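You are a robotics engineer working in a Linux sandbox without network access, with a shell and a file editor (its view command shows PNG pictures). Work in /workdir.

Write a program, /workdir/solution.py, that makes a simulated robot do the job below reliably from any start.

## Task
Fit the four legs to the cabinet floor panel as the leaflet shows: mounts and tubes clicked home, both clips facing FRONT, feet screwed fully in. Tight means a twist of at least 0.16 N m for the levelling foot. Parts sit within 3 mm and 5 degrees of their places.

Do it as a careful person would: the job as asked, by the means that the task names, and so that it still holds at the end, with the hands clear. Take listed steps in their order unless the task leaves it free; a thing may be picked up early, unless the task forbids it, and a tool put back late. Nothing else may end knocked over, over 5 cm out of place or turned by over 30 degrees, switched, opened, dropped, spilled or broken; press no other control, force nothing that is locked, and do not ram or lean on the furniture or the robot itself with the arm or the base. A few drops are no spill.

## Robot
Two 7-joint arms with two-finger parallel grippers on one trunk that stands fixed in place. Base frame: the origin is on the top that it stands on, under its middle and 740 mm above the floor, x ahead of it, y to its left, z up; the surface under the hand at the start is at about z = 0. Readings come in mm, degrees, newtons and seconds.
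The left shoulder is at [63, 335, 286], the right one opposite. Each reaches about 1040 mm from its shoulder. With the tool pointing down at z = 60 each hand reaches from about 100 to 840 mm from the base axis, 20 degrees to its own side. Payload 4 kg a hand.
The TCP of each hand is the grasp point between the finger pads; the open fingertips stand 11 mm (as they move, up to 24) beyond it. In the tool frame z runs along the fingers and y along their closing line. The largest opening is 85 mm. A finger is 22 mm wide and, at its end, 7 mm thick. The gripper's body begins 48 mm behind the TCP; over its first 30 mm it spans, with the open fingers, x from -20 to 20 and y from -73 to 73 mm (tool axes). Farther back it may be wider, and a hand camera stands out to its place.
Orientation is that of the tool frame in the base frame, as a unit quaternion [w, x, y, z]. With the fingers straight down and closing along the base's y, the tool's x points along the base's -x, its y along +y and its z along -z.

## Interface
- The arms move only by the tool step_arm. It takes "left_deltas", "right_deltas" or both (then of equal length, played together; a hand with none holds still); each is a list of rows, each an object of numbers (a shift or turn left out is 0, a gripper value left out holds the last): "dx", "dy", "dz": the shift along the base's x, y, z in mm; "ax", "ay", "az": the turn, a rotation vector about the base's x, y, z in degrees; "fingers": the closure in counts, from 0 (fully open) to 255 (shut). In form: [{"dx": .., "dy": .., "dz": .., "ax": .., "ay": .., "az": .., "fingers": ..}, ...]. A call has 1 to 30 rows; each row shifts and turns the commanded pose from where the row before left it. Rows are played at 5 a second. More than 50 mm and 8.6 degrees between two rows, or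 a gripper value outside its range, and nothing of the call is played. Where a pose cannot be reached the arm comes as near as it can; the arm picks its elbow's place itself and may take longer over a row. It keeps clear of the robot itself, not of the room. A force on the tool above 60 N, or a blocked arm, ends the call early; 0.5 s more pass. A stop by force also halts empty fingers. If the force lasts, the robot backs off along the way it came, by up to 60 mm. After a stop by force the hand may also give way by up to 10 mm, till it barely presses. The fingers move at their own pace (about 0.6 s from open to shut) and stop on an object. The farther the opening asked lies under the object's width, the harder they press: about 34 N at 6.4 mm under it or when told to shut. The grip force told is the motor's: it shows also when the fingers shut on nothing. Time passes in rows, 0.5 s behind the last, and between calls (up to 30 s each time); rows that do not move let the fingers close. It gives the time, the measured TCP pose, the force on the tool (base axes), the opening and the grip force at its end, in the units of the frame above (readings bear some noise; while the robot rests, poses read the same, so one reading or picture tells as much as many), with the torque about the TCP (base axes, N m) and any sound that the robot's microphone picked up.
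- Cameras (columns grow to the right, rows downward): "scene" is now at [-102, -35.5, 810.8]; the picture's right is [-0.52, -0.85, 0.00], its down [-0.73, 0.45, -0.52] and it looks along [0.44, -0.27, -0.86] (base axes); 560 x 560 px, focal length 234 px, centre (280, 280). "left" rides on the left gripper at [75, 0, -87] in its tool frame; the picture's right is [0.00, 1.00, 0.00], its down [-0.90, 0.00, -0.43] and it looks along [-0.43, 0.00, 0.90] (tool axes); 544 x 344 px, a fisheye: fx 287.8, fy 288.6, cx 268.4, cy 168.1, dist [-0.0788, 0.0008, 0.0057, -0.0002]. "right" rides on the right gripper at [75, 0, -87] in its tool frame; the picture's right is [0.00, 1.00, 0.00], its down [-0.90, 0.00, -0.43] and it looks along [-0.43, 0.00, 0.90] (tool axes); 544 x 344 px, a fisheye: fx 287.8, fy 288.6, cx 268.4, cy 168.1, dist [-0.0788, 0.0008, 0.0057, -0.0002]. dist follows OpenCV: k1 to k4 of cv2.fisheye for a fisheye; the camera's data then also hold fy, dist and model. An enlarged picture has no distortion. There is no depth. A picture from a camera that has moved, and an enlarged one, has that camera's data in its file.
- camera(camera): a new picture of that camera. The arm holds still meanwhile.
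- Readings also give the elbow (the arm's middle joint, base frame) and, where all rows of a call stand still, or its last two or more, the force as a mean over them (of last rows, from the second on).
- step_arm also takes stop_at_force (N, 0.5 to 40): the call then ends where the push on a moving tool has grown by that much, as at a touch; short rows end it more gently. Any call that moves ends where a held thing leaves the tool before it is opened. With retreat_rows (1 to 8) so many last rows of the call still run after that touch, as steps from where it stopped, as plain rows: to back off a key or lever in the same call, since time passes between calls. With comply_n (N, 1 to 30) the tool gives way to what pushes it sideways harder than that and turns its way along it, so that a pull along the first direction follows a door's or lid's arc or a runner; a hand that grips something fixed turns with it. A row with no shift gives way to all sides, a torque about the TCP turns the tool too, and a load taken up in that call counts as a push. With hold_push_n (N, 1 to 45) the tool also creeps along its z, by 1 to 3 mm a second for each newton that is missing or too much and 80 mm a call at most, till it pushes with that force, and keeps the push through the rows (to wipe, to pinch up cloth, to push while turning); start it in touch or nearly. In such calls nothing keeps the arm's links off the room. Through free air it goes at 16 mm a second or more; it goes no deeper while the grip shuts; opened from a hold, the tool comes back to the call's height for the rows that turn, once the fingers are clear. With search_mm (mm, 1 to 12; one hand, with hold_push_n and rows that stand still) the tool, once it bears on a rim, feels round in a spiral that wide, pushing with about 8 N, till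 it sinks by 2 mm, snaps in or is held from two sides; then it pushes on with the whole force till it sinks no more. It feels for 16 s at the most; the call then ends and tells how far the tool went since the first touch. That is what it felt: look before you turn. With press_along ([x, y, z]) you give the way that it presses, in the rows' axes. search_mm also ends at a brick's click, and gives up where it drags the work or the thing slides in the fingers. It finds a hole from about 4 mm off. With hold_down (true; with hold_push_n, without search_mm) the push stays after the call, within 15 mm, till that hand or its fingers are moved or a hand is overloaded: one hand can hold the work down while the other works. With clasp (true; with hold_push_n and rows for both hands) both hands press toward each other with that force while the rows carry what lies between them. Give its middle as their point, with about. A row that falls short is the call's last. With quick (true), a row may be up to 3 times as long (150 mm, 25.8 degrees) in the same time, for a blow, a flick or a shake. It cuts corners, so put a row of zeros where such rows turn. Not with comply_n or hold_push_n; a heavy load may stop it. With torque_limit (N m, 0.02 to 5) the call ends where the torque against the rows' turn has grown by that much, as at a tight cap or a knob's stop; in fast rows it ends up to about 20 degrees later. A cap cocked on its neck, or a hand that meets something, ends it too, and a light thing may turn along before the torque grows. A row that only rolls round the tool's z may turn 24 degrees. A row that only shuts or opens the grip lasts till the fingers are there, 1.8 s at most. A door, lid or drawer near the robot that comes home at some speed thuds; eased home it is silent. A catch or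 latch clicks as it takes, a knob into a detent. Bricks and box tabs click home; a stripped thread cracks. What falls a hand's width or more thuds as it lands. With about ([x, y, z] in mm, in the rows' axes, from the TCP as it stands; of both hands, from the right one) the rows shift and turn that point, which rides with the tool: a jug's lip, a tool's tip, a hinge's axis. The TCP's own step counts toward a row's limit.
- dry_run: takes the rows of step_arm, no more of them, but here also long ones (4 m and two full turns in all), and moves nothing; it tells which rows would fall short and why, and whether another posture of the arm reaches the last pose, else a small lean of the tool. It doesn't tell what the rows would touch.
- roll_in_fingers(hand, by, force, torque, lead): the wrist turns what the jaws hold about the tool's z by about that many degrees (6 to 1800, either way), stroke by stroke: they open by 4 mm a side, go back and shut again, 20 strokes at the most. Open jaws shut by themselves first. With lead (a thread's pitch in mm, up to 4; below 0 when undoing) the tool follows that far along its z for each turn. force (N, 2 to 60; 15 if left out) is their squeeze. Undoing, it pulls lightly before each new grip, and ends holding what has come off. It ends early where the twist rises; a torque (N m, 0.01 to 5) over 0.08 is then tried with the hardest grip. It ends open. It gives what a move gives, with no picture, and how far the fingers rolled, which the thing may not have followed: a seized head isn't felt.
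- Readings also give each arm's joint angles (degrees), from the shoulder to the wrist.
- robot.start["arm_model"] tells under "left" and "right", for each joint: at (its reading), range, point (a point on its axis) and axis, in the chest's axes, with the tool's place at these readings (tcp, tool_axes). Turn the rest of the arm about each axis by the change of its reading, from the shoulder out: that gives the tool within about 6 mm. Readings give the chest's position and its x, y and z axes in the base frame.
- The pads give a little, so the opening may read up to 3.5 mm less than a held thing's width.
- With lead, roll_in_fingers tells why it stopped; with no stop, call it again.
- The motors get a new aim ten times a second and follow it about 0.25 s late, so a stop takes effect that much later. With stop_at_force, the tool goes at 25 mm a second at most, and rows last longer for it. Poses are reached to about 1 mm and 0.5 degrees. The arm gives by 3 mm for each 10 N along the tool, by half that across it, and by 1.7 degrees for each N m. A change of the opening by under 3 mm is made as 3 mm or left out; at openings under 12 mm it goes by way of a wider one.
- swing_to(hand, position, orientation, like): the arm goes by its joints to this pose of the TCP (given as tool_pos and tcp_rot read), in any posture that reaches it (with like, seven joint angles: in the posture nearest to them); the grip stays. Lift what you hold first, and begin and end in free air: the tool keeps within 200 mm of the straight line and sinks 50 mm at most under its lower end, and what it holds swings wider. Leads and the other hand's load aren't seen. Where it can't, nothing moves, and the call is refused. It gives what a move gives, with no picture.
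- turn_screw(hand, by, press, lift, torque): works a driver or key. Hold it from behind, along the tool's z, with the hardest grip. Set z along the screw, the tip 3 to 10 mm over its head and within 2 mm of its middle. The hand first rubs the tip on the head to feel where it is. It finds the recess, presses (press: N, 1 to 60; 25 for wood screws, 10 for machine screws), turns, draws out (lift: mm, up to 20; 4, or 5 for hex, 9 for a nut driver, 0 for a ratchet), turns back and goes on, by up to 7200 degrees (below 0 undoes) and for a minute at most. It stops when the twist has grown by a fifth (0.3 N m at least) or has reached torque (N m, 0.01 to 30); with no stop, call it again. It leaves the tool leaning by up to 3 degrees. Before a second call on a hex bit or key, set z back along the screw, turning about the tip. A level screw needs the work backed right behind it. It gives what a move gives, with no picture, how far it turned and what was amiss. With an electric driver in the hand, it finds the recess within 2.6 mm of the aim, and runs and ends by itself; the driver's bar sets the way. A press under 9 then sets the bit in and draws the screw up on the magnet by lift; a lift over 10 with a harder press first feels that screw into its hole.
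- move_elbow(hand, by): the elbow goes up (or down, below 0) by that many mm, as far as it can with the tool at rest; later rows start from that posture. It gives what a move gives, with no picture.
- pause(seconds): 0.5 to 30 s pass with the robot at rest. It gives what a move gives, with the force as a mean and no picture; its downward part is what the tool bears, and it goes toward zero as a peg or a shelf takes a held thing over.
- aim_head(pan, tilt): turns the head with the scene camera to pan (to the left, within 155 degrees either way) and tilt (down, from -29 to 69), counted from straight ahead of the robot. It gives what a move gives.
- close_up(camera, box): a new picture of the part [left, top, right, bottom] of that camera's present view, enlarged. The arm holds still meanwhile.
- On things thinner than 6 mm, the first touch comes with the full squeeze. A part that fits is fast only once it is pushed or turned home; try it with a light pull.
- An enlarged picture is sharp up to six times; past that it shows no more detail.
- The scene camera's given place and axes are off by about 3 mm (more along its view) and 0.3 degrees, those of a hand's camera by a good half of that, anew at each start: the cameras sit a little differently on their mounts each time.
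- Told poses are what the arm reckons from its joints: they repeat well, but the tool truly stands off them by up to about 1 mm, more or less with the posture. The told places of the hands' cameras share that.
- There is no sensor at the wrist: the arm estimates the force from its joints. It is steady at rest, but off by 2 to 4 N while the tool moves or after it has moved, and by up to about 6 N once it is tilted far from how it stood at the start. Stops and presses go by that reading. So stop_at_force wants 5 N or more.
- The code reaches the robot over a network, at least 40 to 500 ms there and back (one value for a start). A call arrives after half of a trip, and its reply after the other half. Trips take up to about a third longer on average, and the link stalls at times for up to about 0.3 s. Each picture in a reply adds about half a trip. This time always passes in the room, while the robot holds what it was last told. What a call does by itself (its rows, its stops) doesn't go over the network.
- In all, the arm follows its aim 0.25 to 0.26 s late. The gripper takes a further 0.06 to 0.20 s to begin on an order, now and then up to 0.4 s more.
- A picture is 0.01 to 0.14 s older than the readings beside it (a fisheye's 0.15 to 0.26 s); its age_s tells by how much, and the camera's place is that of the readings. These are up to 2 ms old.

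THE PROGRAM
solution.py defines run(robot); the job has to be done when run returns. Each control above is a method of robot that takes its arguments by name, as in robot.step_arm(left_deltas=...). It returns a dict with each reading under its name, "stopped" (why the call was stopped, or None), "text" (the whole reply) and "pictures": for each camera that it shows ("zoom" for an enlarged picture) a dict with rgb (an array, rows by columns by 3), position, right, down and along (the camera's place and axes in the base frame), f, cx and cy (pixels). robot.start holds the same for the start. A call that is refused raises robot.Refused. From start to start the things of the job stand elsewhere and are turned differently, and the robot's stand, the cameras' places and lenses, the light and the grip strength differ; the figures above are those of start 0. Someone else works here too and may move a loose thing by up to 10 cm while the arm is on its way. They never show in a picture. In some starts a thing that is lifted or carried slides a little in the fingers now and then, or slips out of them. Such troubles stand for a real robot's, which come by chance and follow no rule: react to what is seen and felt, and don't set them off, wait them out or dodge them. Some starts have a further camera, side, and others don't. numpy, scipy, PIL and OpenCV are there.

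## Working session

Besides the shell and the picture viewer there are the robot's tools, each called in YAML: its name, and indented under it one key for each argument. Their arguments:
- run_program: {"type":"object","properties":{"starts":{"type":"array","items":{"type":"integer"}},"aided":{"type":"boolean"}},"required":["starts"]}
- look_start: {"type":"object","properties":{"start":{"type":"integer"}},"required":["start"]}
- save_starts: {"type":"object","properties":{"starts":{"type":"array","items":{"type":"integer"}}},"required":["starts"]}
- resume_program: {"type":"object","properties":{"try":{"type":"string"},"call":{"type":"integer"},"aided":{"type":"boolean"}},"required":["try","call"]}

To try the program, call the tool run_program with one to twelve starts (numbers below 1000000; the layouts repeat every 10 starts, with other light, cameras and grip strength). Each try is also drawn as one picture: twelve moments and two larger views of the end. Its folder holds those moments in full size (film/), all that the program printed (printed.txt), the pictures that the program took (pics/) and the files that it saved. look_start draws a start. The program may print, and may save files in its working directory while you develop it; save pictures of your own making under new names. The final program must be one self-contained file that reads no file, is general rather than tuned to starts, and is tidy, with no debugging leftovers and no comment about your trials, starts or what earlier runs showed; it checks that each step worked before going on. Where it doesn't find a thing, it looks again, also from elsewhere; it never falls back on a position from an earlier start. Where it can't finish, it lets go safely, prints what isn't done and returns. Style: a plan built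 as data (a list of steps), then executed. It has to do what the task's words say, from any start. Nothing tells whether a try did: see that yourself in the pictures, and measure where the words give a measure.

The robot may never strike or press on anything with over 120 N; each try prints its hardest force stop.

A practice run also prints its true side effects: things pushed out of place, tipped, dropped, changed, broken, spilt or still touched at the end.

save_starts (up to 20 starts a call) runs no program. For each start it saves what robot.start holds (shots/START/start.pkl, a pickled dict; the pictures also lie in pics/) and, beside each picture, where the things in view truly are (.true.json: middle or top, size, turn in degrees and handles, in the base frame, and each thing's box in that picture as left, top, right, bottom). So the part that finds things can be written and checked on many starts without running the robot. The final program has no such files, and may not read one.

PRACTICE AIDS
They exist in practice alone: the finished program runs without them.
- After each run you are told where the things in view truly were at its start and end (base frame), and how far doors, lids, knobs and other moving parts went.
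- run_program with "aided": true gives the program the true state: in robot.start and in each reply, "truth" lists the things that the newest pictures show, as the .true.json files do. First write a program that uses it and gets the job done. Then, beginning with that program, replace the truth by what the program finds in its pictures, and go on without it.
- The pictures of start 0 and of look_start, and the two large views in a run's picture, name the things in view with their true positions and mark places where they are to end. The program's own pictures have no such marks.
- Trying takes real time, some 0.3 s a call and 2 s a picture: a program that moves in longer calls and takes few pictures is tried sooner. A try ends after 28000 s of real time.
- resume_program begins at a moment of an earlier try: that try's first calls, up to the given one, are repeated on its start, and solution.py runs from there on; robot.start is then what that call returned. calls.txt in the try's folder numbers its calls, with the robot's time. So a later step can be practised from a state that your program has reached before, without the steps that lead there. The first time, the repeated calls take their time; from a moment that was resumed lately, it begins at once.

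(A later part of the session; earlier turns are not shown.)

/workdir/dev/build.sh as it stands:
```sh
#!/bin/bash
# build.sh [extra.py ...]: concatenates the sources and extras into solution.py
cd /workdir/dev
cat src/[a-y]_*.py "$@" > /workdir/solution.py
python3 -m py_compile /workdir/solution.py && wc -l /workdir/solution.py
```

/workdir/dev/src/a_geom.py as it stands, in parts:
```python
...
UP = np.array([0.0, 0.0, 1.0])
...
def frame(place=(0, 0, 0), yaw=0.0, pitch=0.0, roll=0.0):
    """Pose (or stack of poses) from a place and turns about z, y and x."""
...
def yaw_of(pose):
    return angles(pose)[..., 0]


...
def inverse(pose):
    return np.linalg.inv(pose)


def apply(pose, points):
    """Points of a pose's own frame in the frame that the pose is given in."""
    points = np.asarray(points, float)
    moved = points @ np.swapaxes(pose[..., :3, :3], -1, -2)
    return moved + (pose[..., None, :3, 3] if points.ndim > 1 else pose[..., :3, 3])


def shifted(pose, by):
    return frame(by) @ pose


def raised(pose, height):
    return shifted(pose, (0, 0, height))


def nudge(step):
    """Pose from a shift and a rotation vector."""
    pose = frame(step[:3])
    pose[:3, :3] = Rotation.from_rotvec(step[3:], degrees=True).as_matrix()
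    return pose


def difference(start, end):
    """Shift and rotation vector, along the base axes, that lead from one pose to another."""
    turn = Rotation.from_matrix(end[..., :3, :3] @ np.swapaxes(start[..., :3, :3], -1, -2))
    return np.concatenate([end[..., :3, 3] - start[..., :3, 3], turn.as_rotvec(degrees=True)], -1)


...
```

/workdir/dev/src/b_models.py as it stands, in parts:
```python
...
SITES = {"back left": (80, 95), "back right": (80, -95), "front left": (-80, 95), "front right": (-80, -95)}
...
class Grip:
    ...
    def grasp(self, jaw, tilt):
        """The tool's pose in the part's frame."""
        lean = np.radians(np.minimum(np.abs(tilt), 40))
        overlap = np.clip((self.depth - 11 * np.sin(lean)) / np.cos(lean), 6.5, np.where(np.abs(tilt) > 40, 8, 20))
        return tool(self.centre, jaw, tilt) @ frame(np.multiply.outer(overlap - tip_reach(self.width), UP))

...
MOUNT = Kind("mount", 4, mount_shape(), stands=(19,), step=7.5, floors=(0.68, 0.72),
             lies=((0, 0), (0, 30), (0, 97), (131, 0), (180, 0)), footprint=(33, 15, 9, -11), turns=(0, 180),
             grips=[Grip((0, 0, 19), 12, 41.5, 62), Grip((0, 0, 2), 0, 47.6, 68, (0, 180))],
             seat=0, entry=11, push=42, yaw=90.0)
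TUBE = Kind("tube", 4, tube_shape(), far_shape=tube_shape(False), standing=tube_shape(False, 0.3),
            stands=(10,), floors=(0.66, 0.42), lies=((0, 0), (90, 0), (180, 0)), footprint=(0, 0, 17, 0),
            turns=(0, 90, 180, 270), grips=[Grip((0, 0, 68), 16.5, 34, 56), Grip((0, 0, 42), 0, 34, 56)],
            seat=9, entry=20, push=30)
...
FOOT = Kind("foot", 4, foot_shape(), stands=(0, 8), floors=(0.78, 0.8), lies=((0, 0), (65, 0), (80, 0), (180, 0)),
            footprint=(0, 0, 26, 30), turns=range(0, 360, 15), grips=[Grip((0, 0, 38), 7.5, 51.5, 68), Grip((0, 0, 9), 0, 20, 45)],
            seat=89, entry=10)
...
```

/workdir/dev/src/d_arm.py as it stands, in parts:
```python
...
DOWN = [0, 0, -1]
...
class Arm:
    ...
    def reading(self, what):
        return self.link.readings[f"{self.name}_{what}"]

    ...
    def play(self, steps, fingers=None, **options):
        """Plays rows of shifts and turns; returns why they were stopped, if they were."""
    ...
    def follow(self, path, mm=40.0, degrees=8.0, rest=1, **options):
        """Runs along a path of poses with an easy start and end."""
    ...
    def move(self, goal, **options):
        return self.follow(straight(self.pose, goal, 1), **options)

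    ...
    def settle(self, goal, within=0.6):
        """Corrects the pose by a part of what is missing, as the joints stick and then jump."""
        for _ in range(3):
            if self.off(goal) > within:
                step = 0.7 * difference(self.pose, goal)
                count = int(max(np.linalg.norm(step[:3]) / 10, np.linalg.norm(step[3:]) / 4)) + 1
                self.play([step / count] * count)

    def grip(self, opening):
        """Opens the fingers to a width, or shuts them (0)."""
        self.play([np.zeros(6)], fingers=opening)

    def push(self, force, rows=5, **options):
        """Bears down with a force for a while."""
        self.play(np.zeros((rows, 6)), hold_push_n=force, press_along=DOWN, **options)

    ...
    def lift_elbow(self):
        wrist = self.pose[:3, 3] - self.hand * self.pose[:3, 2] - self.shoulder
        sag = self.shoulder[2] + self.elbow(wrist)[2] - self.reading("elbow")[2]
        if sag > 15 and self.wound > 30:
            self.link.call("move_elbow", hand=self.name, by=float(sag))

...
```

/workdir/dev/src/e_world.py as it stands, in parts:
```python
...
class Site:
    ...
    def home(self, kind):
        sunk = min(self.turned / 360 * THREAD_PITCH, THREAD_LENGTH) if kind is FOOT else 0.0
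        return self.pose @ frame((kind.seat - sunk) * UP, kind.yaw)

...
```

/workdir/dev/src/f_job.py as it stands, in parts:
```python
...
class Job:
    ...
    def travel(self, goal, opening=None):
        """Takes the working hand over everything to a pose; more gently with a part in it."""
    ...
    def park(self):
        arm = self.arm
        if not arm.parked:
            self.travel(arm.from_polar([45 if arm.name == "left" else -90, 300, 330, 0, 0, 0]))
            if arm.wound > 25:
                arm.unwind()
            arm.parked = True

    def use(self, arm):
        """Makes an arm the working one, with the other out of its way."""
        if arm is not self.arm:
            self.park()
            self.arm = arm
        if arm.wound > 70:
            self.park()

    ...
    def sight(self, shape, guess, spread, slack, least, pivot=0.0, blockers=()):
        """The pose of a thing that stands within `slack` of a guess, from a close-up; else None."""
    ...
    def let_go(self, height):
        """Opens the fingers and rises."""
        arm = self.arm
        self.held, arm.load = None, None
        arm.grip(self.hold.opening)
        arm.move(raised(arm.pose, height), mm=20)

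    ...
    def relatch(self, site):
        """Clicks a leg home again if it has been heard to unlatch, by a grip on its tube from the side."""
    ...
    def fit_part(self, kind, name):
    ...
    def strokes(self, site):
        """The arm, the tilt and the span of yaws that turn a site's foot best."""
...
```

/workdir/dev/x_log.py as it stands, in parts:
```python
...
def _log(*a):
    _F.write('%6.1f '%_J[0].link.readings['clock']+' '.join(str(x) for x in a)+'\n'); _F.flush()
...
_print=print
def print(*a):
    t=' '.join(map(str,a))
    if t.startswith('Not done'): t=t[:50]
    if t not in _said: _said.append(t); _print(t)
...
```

resume_program:
  try: "runs/031_start26"
  call: 248
  aided: true

```text
start 26: the program ran to its end; ended at 1136 s after 214 calls; force stops 0; side effects: none; picture: runs/036_start26/film.png
truly, at the start (base frame, mm): toe kick clip middle [469.0, 60.0, 14.0], turned -80.0 degrees; toe kick clip middle [498.0, 155.0, 14.0], turned -118.0 degrees; leg mount middle [357.0, 103.0, 28.0], turned 19.0 degrees; leg tube middle [495.0, -390.0, 55.0], turned -88.0 degrees; levelling foot middle [548.0, -471.0, 22.0], turned 100.0 degrees; leg mount middle [331.0, 178.0, 28.0], turned 19.0 degrees; leg tube middle [415.0, -393.0, 55.0], turned -88.0 degrees; levelling foot middle [418.0, -473.0, 30.0], turned -88.0 degrees; leg mount middle [249.0, 65.0, 28.0], turned 19.0 degrees; leg tube middle [335.0, -396.0, 55.0], turned -88.0 degrees; levelling foot middle [338.0, -476.0, 30.0], turned -88.0 degrees; leg mount middle [223.0, 141.0, 28.0], turned 19.0 degrees; leg tube middle [255.0, -399.0, 55.0], turned -88.0 degrees; levelling foot middle [77.0, -453.0, 22.0], turned 134.0 degrees; drilled block middle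 [377.0, -435.0, 15.0], turned -88.0 degrees; cabinet floor panel middle [370.0, -180.0, 10.0], turned -90.0 degrees
truly, at the end (base frame, mm): toe kick clip middle [292.0, -84.0, 62.0], turned -88.0 degrees; toe kick clip middle [292.0, -274.0, 62.0], turned -88.0 degrees; leg mount middle [457.0, -84.0, 28.0], turned -90.0 degrees; leg tube middle [457.0, -274.0, 73.0], turned -90.0 degrees; levelling foot middle [548.0, -471.0, 22.0], turned 100.0 degrees; leg mount middle [457.0, -274.0, 28.0], turned -90.0 degrees; leg tube middle [457.0, -84.0, 73.0], turned -88.0 degrees; levelling foot middle [418.0, -473.0, 30.0], turned -88.0 degrees; leg mount middle [297.0, -84.0, 28.0], turned -90.0 degrees; leg tube middle [297.0, -84.0, 73.0], turned 0.0 degrees; levelling foot middle [457.0, -85.0, 131.0], turned -23.0 degrees; leg mount middle [297.0, -274.0, 28.0], turned -90.0 degrees; leg tube middle [297.0, -274.0, 73.0], turned 0.0 degrees; levelling foot middle [77.0, -453.0, 22.0], turned 134.0 degrees; cabinet floor panel middle [372.0, -179.0, 10.0], turned -90.0 degrees; drilled board middle [290.0, 122.0, 10.0], turned -71.0 degrees
2 0 0 | 2 201 200 [-0.5 -0.9 -1.3] 11s
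2 2 0 p| 1 31 201 [-1.1 -1.   0.6] 5s
2 -3.5 0 | 2 201 200 [ 4.  -2.3 -0.7] 10s
2 0 2 p| 1 41 199 [-0.4 -0.1 -0. ] 5s
2 0 -3 p| 1 21 199 [ 0.  -0.5  0.1] 5s
4 0 0 | 2 200 200 [-0.3 -0.5 -2.3] 10s
4 2 0 | 2 200 200 [-2.4  0.  -1.8] 11s
4 -3.5 0 p| 1 22 6 [2.  0.9 0.8] 5s
4 0 2 p| 1 60 200 [0.  1.1 0.8] 6s
15 0 0 p| 1 42 8 [ 0.2  0.1 -0.1] 5s
15 2 0 p| 2 200 203 [-3.2 -0.2 -1.7] 10s
15 0 2 p| 1 61 201 [ 0.3 -0.1 -0.5] 6s
```

```bash
cd /workdir/dev && cat > x_e7.py <<'E'
CONF=dict(A=(8,10,0,0),B=(14,10,0,0),C=(20,10,0,0),D=(14,10,3,0),E=(20,10,3,0),F=(14,4,0,0),H=(20,10,0,1),I=(26,10,0,0))
def exper(job,name):
    site=job.world.sites[name]; L=job.link
    arm,tilt,low,high=job.strokes(site); a=arm
    rng=np.random.default_rng(int(abs(site.pose[0,3])*1000))
    site.turned=0
    def path(first,last,off): 
        p=site.home(FOOT)@FOOT.grip.grasp(np.linspace(first,last,2+int(abs(last-first)/4)),tilt)
        c=frame(p[0,:3,3]); return c@nudge(off)@inverse(c)@p
    job.use(arm); job.hold=FOOT.grip
    job.travel(raised(path(high,high,np.zeros(6))[0],40),68)
    pose=job.sight(FOOT.shape,site.home(FOOT),[2,2,3,1,1,0.01],6,0.45,FOOT.top)
    site.pose=shifted(site.pose,(apply(pose,FOOT.top*UP)-site.pose[:3,3])*[1,1,0])
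    res={k:[] for k in CONF}; away=True
    try:
     for rep in range(4):
      u,v=rng.uniform(0,6.28,2); off=np.r_[0.8*np.cos(u),0.8*np.sin(u),0,0.4*np.cos(v),0.4*np.sin(v),0]
      for k in rng.permutation(list(CONF)):
        pre,pace,comply,recentre=CONF[k]
        for first,last in ((high,low),(low,high)):
            p=path(first,first,off)[0]
            if a.wound>70: job.let_go(40); job.park(); away=True
            if away: job.travel(raised(p,40),68); a.move(p,mm=10); away=False
            a.lift_elbow(); a.settle(p); n=len(L.sounds); ph=''
            def mark(c):
                nonlocal ph
                if not ph and 'pop' in L.sounds[n:]: ph=c
            a.grip(0); mark('g')
            if recentre:
                p0=a.pose; a.push(pre,3); d=difference(a.pose,p0); d[2]=0; a.play([d]); mark('p')
            y=yaw_of(a.pose)-yaw_of(site.pose)
            o=dict(comply_n=comply) if comply else {}
            pp=path(y,y+last-first,off)
            st=a.follow(pp,mm=10,degrees=pace,hold_push_n=pre,press_along=DOWN,**o); mark('s')
            err=difference(pp[-1],a.pose)
            site.turned+=first-last
            a.grip(68); mark('r')
            _log('EXP',k,ph or '-',st,err,np.array(a.reading('ft_force')))
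            res[k].append(ph or ('!' if st else '.'))
            if L.latches<job.world.latches:
                job.let_go(40); away=True
                if not mend(job,site): return
                job.use(arm)
    finally: _print(name,a.name,tilt,' '.join(k+':'+''.join(v) for k,v in res.items()))
def mend(job,site):
    for _ in range(3):
        try: job.relatch(site); return True
        except Trouble as e: _print(e)
    return False
def _one(job):
    name=list(SITES)[int(abs(job.world.panel[0,3])*1000)%4]
    for kind in (MOUNT,TUBE,FOOT):
        for _ in range(5):
            try: job.fit_part(kind,name); break
            except Trouble as e: print(e)
    exper(job,name)
PLAN=PLAN[:3]+[('exp',_one,())]
E
./build.sh x_log.py x_e7.py
```

```text
1774 /workdir/solution.py
```

run_program:
  starts: [0,1,2,3,4,5,6,9]
  aided: true

```text
start 0: the program ran to its end; ended at 1501 s after 669 calls; force stops 0; side effects: none; picture: runs/037_start0/film.png
truly, at the start (base frame, mm): toe kick clip middle [449.0, -89.0, 14.0], turned -73.0 degrees; toe kick clip middle [540.0, -42.0, 14.0], turned -130.0 degrees; leg mount middle [299.0, -49.0, 28.0], turned 25.0 degrees; leg tube middle [439.0, -572.0, 55.0], turned -91.0 degrees; levelling foot middle [570.0, -625.0, 22.0], turned -86.0 degrees; leg mount middle [266.0, 24.0, 28.0], turned 25.0 degrees; leg tube middle [359.0, -570.0, 55.0], turned -91.0 degrees; levelling foot middle [20.0, -577.0, 22.0], turned 55.0 degrees; leg mount middle [195.0, -96.0, 28.0], turned 25.0 degrees; leg tube middle [279.0, -569.0, 55.0], turned -91.0 degrees; levelling foot middle [277.0, -649.0, 30.0], turned -91.0 degrees; leg mount middle [162.0, -24.0, 28.0], turned 25.0 degrees; leg tube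 middle [199.0, -567.0, 55.0], turned -91.0 degrees; levelling foot middle [108.0, -489.0, 22.0], turned -23.0 degrees; drilled block middle [318.0, -609.0, 15.0], turned -91.0 degrees; cup hinge middle [481.0, 188.0, 42.0], turned -93.0 degrees
truly, at the end (base frame, mm): toe kick clip middle [449.0, -89.0, 14.0], turned -73.0 degrees; toe kick clip middle [540.0, -42.0, 14.0], turned -130.0 degrees; leg mount middle [299.0, -49.0, 28.0], turned 25.0 degrees; leg tube middle [244.0, -424.0, 74.0], turned -90.0 degrees; levelling foot middle [570.0, -625.0, 22.0], turned -86.0 degrees; leg mount middle [266.0, 24.0, 28.0], turned 25.0 degrees; leg tube middle [359.0, -570.0, 55.0], turned -91.0 degrees; levelling foot middle [244.0, -424.0, 129.0], turned -126.0 degrees; leg mount middle [195.0, -96.0, 28.0], turned 25.0 degrees; leg tube middle [279.0, -569.0, 55.0], turned -91.0 degrees; levelling foot middle [277.0, -649.0, 30.0], turned -91.0 degrees; leg mount middle [244.0, -424.0, 29.0], turned -91.0 degrees; leg tube middle [199.0, -567.0, 55.0], turned -91.0 degrees; levelling foot middle [108.0, -489.0, 22.0], turned -23.0 degrees; drilled block middle [318.0, -609.0, 15.0], turned -91.0 degrees; cabinet floor panel middle [319.0, -330.0, 10.0], turned -90.0 degrees
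the leg is not latched
the leg is not latched
the leg is not latched
the leg is not latched
the leg is not latched
the leg is not latched
the leg is not latched
the leg is not latched
the leg is not latched
front right right 0 A:ssss B:sssg C:s.sg D:ssss E:s..g F:ss H:sssp I:s.s
All four legs are fitted.
sim 1501 real 658 calls 669 sspspspspspspspspspspspspspspspspspspspspspspspspspspspspspspspspspsp

start 1: the program ran to its end; ended at 2986 s after 1351 calls; force stops 0; side effects: none; picture: runs/037_start1/film.png
truly, at the start (base frame, mm): toe kick clip middle [443.0, 50.0, 14.0], turned -88.0 degrees; toe kick clip middle [567.0, 95.0, 14.0], turned -99.0 degrees; leg mount middle [338.0, 97.0, 28.0], turned 32.0 degrees; leg tube middle [479.0, -389.0, 55.0], turned -85.0 degrees; levelling foot middle [568.0, -456.0, 22.0], turned 107.0 degrees; leg mount middle [296.0, 165.0, 28.0], turned 32.0 degrees; leg tube middle [399.0, -397.0, 55.0], turned -85.0 degrees; levelling foot middle [407.0, -476.0, 30.0], turned -85.0 degrees; leg mount middle [241.0, 37.0, 28.0], turned 32.0 degrees; leg tube middle [320.0, -404.0, 55.0], turned -85.0 degrees; levelling foot middle [327.0, -484.0, 30.0], turned -85.0 degrees; leg mount middle [199.0, 106.0, 28.0], turned 32.0 degrees; leg tube middle [240.0, -412.0, 55.0], turned -85.0 degrees; levelling foot middle [124.0, -470.0, 22.0], turned 44.0 degrees; cabinet floor panel middle [370.0, -180.0, 10.0], turned -90.0 degrees; drilled block middle [363.0, -440.0, 15.0], turned -85.0 degrees
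truly, at the end (base frame, mm): toe kick clip middle [443.0, 50.0, 14.0], turned -88.0 degrees; toe kick clip middle [567.0, 95.0, 14.0], turned -99.0 degrees; leg mount middle [338.0, 97.0, 28.0], turned 32.0 degrees; leg tube middle [479.0, -389.0, 55.0], turned -85.0 degrees; levelling foot middle [568.0, -456.0, 22.0], turned 107.0 degrees; leg mount middle [296.0, 165.0, 28.0], turned 32.0 degrees; leg tube middle [399.0, -397.0, 55.0], turned -85.0 degrees; levelling foot middle [407.0, -476.0, 30.0], turned -85.0 degrees; leg mount middle [241.0, 37.0, 28.0], turned 32.0 degrees; leg tube middle [320.0, -404.0, 55.0], turned -85.0 degrees; levelling foot middle [327.0, -484.0, 30.0], turned -85.0 degrees; leg mount middle [294.0, -276.0, 28.0], turned -90.0 degrees; leg tube middle [294.0, -276.0, 73.0], turned 2.0 degrees; levelling foot middle [294.0, -276.0, 130.0], turned 110.0 degrees; cabinet floor panel middle [369.0, -181.0, 10.0], turned -90.0 degrees; drilled block middle [363.0, -440.0, 15.0], turned -85.0 degrees
the leg is not latched
the leg is not latched
the leg is not latched
front right right 0 A:ss.sgsss B:ssssssss C:gsssggss D:gg.sssss E:gssssss. F:sssssgss H:pgssggss I:sgssssss
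All four legs are fitted.
sim 2986 real 1273 calls 1351 sspspspspspspspspspspspspspspspspspspspspspspspspspspspspspspspspspspspspspspspspspspspspspspspspspspspspspspspspspspspspspspspsps

start 2: the program ran to its end; ended at 2017 s after 903 calls; force stops 0; side effects: none; picture: runs/037_start2/film.png
truly, at the start (base frame, mm): toe kick clip middle [474.0, 140.0, 14.0], turned -79.0 degrees; toe kick clip middle [538.0, 238.0, 14.0], turned -77.0 degrees; leg mount middle [376.0, 174.0, 28.0], turned -2.0 degrees; leg tube middle [456.0, -325.0, 55.0], turned -96.0 degrees; levelling foot middle [589.0, -360.0, 22.0], turned 108.0 degrees; leg mount middle [379.0, 254.0, 28.0], turned -2.0 degrees; leg tube middle [377.0, -316.0, 55.0], turned -96.0 degrees; levelling foot middle [368.0, -396.0, 30.0], turned -96.0 degrees; leg mount middle [262.0, 178.0, 28.0], turned -2.0 degrees; leg tube middle [297.0, -308.0, 55.0], turned -96.0 degrees; levelling foot middle [289.0, -387.0, 30.0], turned -96.0 degrees; leg mount middle [265.0, 258.0, 28.0], turned -2.0 degrees; leg tube middle [218.0, -300.0, 55.0], turned -96.0 degrees; levelling foot middle [209.0, -379.0, 30.0], turned -96.0 degrees; leaflet middle [642.0, -33.0, 133.0], turned -91.0 degrees; cabinet floor panel middle [370.0, -80.0, 10.0], turned -90.0 degrees
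truly, at the end (base frame, mm): toe kick clip middle [474.0, 140.0, 14.0], turned -79.0 degrees; toe kick clip middle [538.0, 238.0, 14.0], turned -77.0 degrees; leg mount middle [376.0, 174.0, 28.0], turned -2.0 degrees; leg tube middle [456.0, -325.0, 55.0], turned -96.0 degrees; levelling foot middle [457.0, -175.0, 131.0], turned 139.0 degrees; leg mount middle [456.0, -176.0, 28.0], turned -90.0 degrees; leg tube middle [456.0, -176.0, 73.0], turned -89.0 degrees; levelling foot middle [368.0, -396.0, 30.0], turned -96.0 degrees; leg mount middle [262.0, 178.0, 28.0], turned -2.0 degrees; leg tube middle [297.0, -308.0, 55.0], turned -96.0 degrees; levelling foot middle [289.0, -387.0, 30.0], turned -96.0 degrees; leg mount middle [265.0, 258.0, 28.0], turned -2.0 degrees; leg tube middle [218.0, -300.0, 55.0], turned -96.0 degrees; levelling foot middle [209.0, -379.0, 30.0], turned -96.0 degrees; cabinet floor panel middle [371.0, -81.0, 10.0], turned -90.0 degrees; leaflet middle [642.0, -33.0, 133.0], turned -91.0 degrees
the leg is not latched
the leg is not latched
the leg is not latched
the leg is not latched
the leg is not latched
the leg is not latched
the leg is not latched
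back right right 0 A:...s...s B:...ss..s C:s.s.s... D:..s....s E:s....... F:ss.s.sss H:sss..... I:s.s.s.s.
All four legs are fitted.
sim 2017 real 933 calls 903 sspspspspspspspspspspspspspspspspspspspspspspspspspspspspspspsps

start 3: the program ran to its end; ended at 1096 s after 508 calls; force stops 0; side effects: none; picture: runs/037_start3/film.png
truly, at the start (base frame, mm): toe kick clip middle [368.0, 25.0, 14.0], turned -92.0 degrees; toe kick clip middle [479.0, 79.0, 14.0], turned -83.0 degrees; leg mount middle [260.0, 24.0, 28.0], turned 14.0 degrees; leg tube middle [439.0, -442.0, 55.0], turned -88.0 degrees; levelling foot middle [118.0, -430.0, 22.0], turned 83.0 degrees; leg mount middle [240.0, 102.0, 28.0], turned 14.0 degrees; leg tube middle [359.0, -445.0, 55.0], turned -88.0 degrees; levelling foot middle [571.0, -541.0, 22.0], turned 175.0 degrees; leg mount middle [149.0, -4.0, 28.0], turned 14.0 degrees; leg tube middle [279.0, -448.0, 55.0], turned -88.0 degrees; levelling foot middle [99.0, -525.0, 22.0], turned 123.0 degrees; leg mount middle [129.0, 73.0, 28.0], turned 14.0 degrees; leg tube middle [199.0, -450.0, 55.0], turned -88.0 degrees; levelling foot middle [425.0, -565.0, 22.0], turned -26.0 degrees; drilled block middle [320.0, -486.0, 15.0], turned -88.0 degrees; drilled board middle [195.0, 49.0, 10.0], turned -76.0 degrees
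truly, at the end (base frame, mm): toe kick clip middle [368.0, 25.0, 14.0], turned -92.0 degrees; toe kick clip middle [479.0, 79.0, 14.0], turned -83.0 degrees; leg mount middle [405.0, -134.0, 28.0], turned -90.0 degrees; leg tube middle [405.0, -134.0, 73.0], turned -88.0 degrees; levelling foot middle [118.0, -430.0, 22.0], turned 83.0 degrees; leg mount middle [240.0, 102.0, 28.0], turned 14.0 degrees; leg tube middle [359.0, -445.0, 55.0], turned -88.0 degrees; levelling foot middle [405.0, -134.0, 130.0], turned -143.0 degrees; leg mount middle [149.0, -4.0, 28.0], turned 14.0 degrees; leg tube middle [279.0, -448.0, 55.0], turned -88.0 degrees; levelling foot middle [99.0, -525.0, 22.0], turned 123.0 degrees; leg mount middle [129.0, 73.0, 28.0], turned 14.0 degrees; leg tube middle [199.0, -450.0, 55.0], turned -88.0 degrees; levelling foot middle [425.0, -565.0, 22.0], turned -26.0 degrees; cabinet floor panel middle [320.0, -229.0, 10.0], turned -90.0 degrees; leaflet middle [604.0, -230.0, 133.0], turned -90.0 degrees
the foot in the fingers could not be made out
back left right 0 A:........ B:........ C:........ D:........ E:........ F:........ H:.p...... I:........
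All four legs are fitted.
sim 1096 real 637 calls 508 ssps

start 4: the program ran to its end; ended at 276 s after 164 calls; force stops 0; side effects: cl foot is still touched; picture: runs/037_start4/film.png
truly, at the start (base frame, mm): toe kick clip middle [382.0, -143.0, 14.0], turned -96.0 degrees; toe kick clip middle [482.0, -86.0, 14.0], turned -99.0 degrees; leg mount middle [288.0, -129.0, 28.0], turned 4.0 degrees; leg tube middle [409.0, -622.0, 55.0], turned -93.0 degrees; levelling foot middle [404.0, -702.0, 30.0], turned -93.0 degrees; leg mount middle [282.0, -49.0, 28.0], turned 4.0 degrees; leg tube middle [329.0, -617.0, 55.0], turned -93.0 degrees; levelling foot middle [-1.0, -607.0, 22.0], turned 75.0 degrees; leg mount middle [174.0, -137.0, 28.0], turned 4.0 degrees; leg tube middle [249.0, -613.0, 55.0], turned -93.0 degrees; levelling foot middle [91.0, -638.0, 22.0], turned -178.0 degrees; leg mount middle [168.0, -57.0, 28.0], turned 4.0 degrees; leg tube middle [169.0, -608.0, 55.0], turned -93.0 degrees; levelling foot middle [18.0, -439.0, 22.0], turned -1.0 degrees; drilled block middle [287.0, -655.0, 15.0], turned -93.0 degrees; cup hinge middle [431.0, 138.0, 42.0], turned -93.0 degrees
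truly, at the end (base frame, mm): toe kick clip middle [382.0, -143.0, 14.0], turned -96.0 degrees; toe kick clip middle [482.0, -86.0, 14.0], turned -99.0 degrees; leg mount middle [288.0, -129.0, 28.0], turned 4.0 degrees; leg tube middle [409.0, -622.0, 55.0], turned -93.0 degrees; levelling foot middle [404.0, -702.0, 30.0], turned -93.0 degrees; leg mount middle [282.0, -49.0, 28.0], turned 4.0 degrees; leg tube middle [329.0, -617.0, 55.0], turned -93.0 degrees; levelling foot middle [-1.0, -607.0, 22.0], turned 75.0 degrees; leg mount middle [195.0, -285.0, 28.0], turned 90.0 degrees; leg tube middle [249.0, -613.0, 55.0], turned -93.0 degrees; levelling foot middle [91.0, -638.0, 22.0], turned -178.0 degrees; leg mount middle [168.0, -57.0, 28.0], turned 4.0 degrees; leg tube middle [195.0, -285.0, 73.0], turned 90.0 degrees; levelling foot middle [195.0, -285.0, 131.0], turned 135.0 degrees; cabinet floor panel middle [270.0, -380.0, 10.0], turned -90.0 degrees; drilled board middle [228.0, -93.0, 10.0], turned -86.0 degrees
front left right 22 A: B: C: D: E: F: H: I:
exp: step_arm was refused: row 1 steps farther than a row can; nothing moved
front left right 22 A: B: C: D: E: F: H: I:
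front left right 22 A: B: C: D: E: F: H: I:
front left right 22 A: B: C: D: E: F: H: I:
front left right 22 A: B: C: D: E: F: H: I:
front left right 22 A: B: C: D: E: F: H: I:
front left right 22 A: B: C: D: E: F: H: I:
front left right 22 A: B: C: D: E: F: H: I:
front left right 22 A: B: C: D: E: F: H: I:
front left right 22 A: B: C: D: E: F: H: I:
Not done: exp
sim 276 real 153 calls 154 ss

start 5: the program ran to its end; ended at 1176 s after 560 calls; force stops 0; side effects: none; picture: runs/037_start5/film.png
truly, at the start (base frame, mm): toe kick clip middle [456.0, 72.0, 14.0], turned -113.0 degrees; toe kick clip middle [383.0, 143.0, 14.0], turned -86.0 degrees; leg mount middle [229.0, 88.0, 28.0], turned 1.0 degrees; leg tube middle [453.0, -359.0, 55.0], turned -91.0 degrees; levelling foot middle [575.0, -415.0, 22.0], turned 121.0 degrees; leg mount middle [228.0, 168.0, 28.0], turned 1.0 degrees; leg tube middle [373.0, -358.0, 55.0], turned -91.0 degrees; levelling foot middle [373.0, -480.0, 22.0], turned -106.0 degrees; leg mount middle [115.0, 87.0, 28.0], turned 1.0 degrees; leg tube middle [293.0, -356.0, 55.0], turned -91.0 degrees; levelling foot middle [138.0, -186.0, 22.0], turned 87.0 degrees; leg mount middle [114.0, 167.0, 28.0], turned 1.0 degrees; leg tube middle [213.0, -355.0, 55.0], turned -91.0 degrees; levelling foot middle [74.0, -455.0, 22.0], turned 129.0 degrees; cabinet floor panel middle [320.0, -130.0, 10.0], turned -90.0 degrees; leaflet middle [604.0, -130.0, 133.0], turned -90.0 degrees
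truly, at the end (base frame, mm): toe kick clip middle [456.0, 72.0, 14.0], turned -113.0 degrees; toe kick clip middle [383.0, 143.0, 14.0], turned -86.0 degrees; leg mount middle [229.0, 88.0, 28.0], turned 1.0 degrees; leg tube middle [453.0, -359.0, 55.0], turned -91.0 degrees; levelling foot middle [575.0, -415.0, 22.0], turned 121.0 degrees; leg mount middle [228.0, 168.0, 28.0], turned 1.0 degrees; leg tube middle [406.0, -35.0, 73.0], turned -89.0 degrees; levelling foot middle [373.0, -480.0, 22.0], turned -106.0 degrees; leg mount middle [115.0, 87.0, 28.0], turned 1.0 degrees; leg tube middle [293.0, -356.0, 55.0], turned -91.0 degrees; levelling foot middle [406.0, -35.0, 130.0], turned 110.0 degrees; leg mount middle [406.0, -35.0, 28.0], turned -90.0 degrees; leg tube middle [213.0, -355.0, 55.0], turned -91.0 degrees; levelling foot middle [74.0, -455.0, 22.0], turned 129.0 degrees; cabinet floor panel middle [321.0, -130.0, 10.0], turned -90.0 degrees; leaflet middle [604.0, -130.0, 133.0], turned -90.0 degrees
back left left 0 A:........ B:........ C:........ D:........ E:........ F:........ H:........ I:........
All four legs are fitted.
sim 1176 real 655 calls 560 ss

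start 6: the program ran to its end; ended at 1614 s after 666 calls; force stops 0; side effects: none; picture: runs/037_start6/film.png
truly, at the start (base frame, mm): toe kick clip middle [469.0, 60.0, 14.0], turned -80.0 degrees; toe kick clip middle [498.0, 155.0, 14.0], turned -118.0 degrees; leg mount middle [357.0, 103.0, 28.0], turned 19.0 degrees; leg tube middle [495.0, -390.0, 55.0], turned -88.0 degrees; levelling foot middle [548.0, -471.0, 22.0], turned 100.0 degrees; leg mount middle [331.0, 178.0, 28.0], turned 19.0 degrees; leg tube middle [415.0, -393.0, 55.0], turned -88.0 degrees; levelling foot middle [418.0, -473.0, 30.0], turned -88.0 degrees; leg mount middle [249.0, 65.0, 28.0], turned 19.0 degrees; leg tube middle [335.0, -396.0, 55.0], turned -88.0 degrees; levelling foot middle [338.0, -476.0, 30.0], turned -88.0 degrees; leg mount middle [223.0, 141.0, 28.0], turned 19.0 degrees; leg tube middle [255.0, -399.0, 55.0], turned -88.0 degrees; levelling foot middle [77.0, -453.0, 22.0], turned 134.0 degrees; leaflet middle [650.0, -187.0, 133.0], turned -90.0 degrees; drilled block middle [377.0, -435.0, 15.0], turned -88.0 degrees
truly, at the end (base frame, mm): toe kick clip middle [469.0, 60.0, 14.0], turned -80.0 degrees; toe kick clip middle [498.0, 155.0, 14.0], turned -118.0 degrees; leg mount middle [357.0, 103.0, 28.0], turned 19.0 degrees; leg tube middle [495.0, -390.0, 55.0], turned -88.0 degrees; levelling foot middle [548.0, -471.0, 22.0], turned 100.0 degrees; leg mount middle [331.0, 178.0, 28.0], turned 19.0 degrees; leg tube middle [415.0, -393.0, 55.0], turned -88.0 degrees; levelling foot middle [418.0, -473.0, 30.0], turned -88.0 degrees; leg mount middle [249.0, 65.0, 28.0], turned 19.0 degrees; leg tube middle [335.0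, -396.0, 55.0], turned -88.0 degrees; levelling foot middle [338.0, -476.0, 30.0], turned -88.0 degrees; leg mount middle [294.0, -274.0, 28.0], turned -91.0 degrees; leg tube middle [294.0, -274.0, 73.0], turned -89.0 degrees; levelling foot middle [294.0, -274.0, 130.0], turned -144.0 degrees; cabinet floor panel middle [370.0, -180.0, 10.0], turned -90.0 degrees; drilled block middle [377.0, -435.0, 15.0], turned -88.0 degrees
the leg is not latched
the leg is not latched
the leg is not latched
front right right 0 A:......s. B:......s. C:.....sss D:.......s E:......s. F:......s. H:.......s I:......s.
All four legs are fitted.
sim 1614 real 846 calls 666 sspspspspspspspspspspspspsps

start 9: the program ran to its end; ended at 1122 s after 507 calls; force stops 0; side effects: none; picture: runs/037_start9/film.png
truly, at the start (base frame, mm): toe kick clip middle [398.0, -269.0, 14.0], turned -96.0 degrees; toe kick clip middle [464.0, -186.0, 14.0], turned -77.0 degrees; leg mount middle [238.0, -237.0, 28.0], turned -6.0 degrees; leg tube middle [390.0, -702.0, 55.0], turned -90.0 degrees; levelling foot middle [495.0, -775.0, 22.0], turned -43.0 degrees; leg mount middle [246.0, -157.0, 28.0], turned -6.0 degrees; leg tube middle [310.0, -702.0, 55.0], turned -90.0 degrees; levelling foot middle [71.0, -468.0, 22.0], turned -124.0 degrees; leg mount middle [125.0, -225.0, 28.0], turned -6.0 degrees; leg tube middle [230.0, -702.0, 55.0], turned -90.0 degrees; levelling foot middle [-3.0, -640.0, 22.0], turned -100.0 degrees; leg mount middle [133.0, -146.0, 28.0], turned -6.0 degrees; leg tube middle [150.0, -702.0, 55.0], turned -90.0 degrees; levelling foot middle [31.0, -772.0, 22.0], turned 102.0 degrees; drilled block middle [270.0, -742.0, 15.0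], turned -90.0 degrees; cup hinge middle [431.0, 38.0, 42.0], turned -93.0 degrees
truly, at the end (base frame, mm): toe kick clip middle [398.0, -269.0, 14.0], turned -96.0 degrees; toe kick clip middle [464.0, -186.0, 14.0], turned -77.0 degrees; leg mount middle [357.0, -385.0, 28.0], turned -90.0 degrees; leg tube middle [390.0, -702.0, 55.0], turned -90.0 degrees; levelling foot middle [495.0, -775.0, 22.0], turned -43.0 degrees; leg mount middle [246.0, -157.0, 28.0], turned -6.0 degrees; leg tube middle [310.0, -702.0, 55.0], turned -90.0 degrees; levelling foot middle [71.0, -468.0, 22.0], turned -124.0 degrees; leg mount middle [125.0, -225.0, 28.0], turned -6.0 degrees; leg tube middle [357.0, -385.0, 73.0], turned 1.0 degrees; levelling foot middle [-3.0, -640.0, 22.0], turned -100.0 degrees; leg mount middle [133.0, -146.0, 28.0], turned -6.0 degrees; leg tube middle [150.0, -702.0, 55.0], turned -90.0 degrees; levelling foot middle [357.0, -385.0, 130.0], turned -167.0 degrees; cabinet floor panel middle [271.0, -480.0, 10.0], turned -90.0 degrees; leaflet middle [548.0, -466.0, 133.0], turned -90.0 degrees
back left right 0 A:........ B:........ C:........ D:........ E:........ F:........ H:........ I:........
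All four legs are fitted.
sim 1122 real 667 calls 507 ss
```

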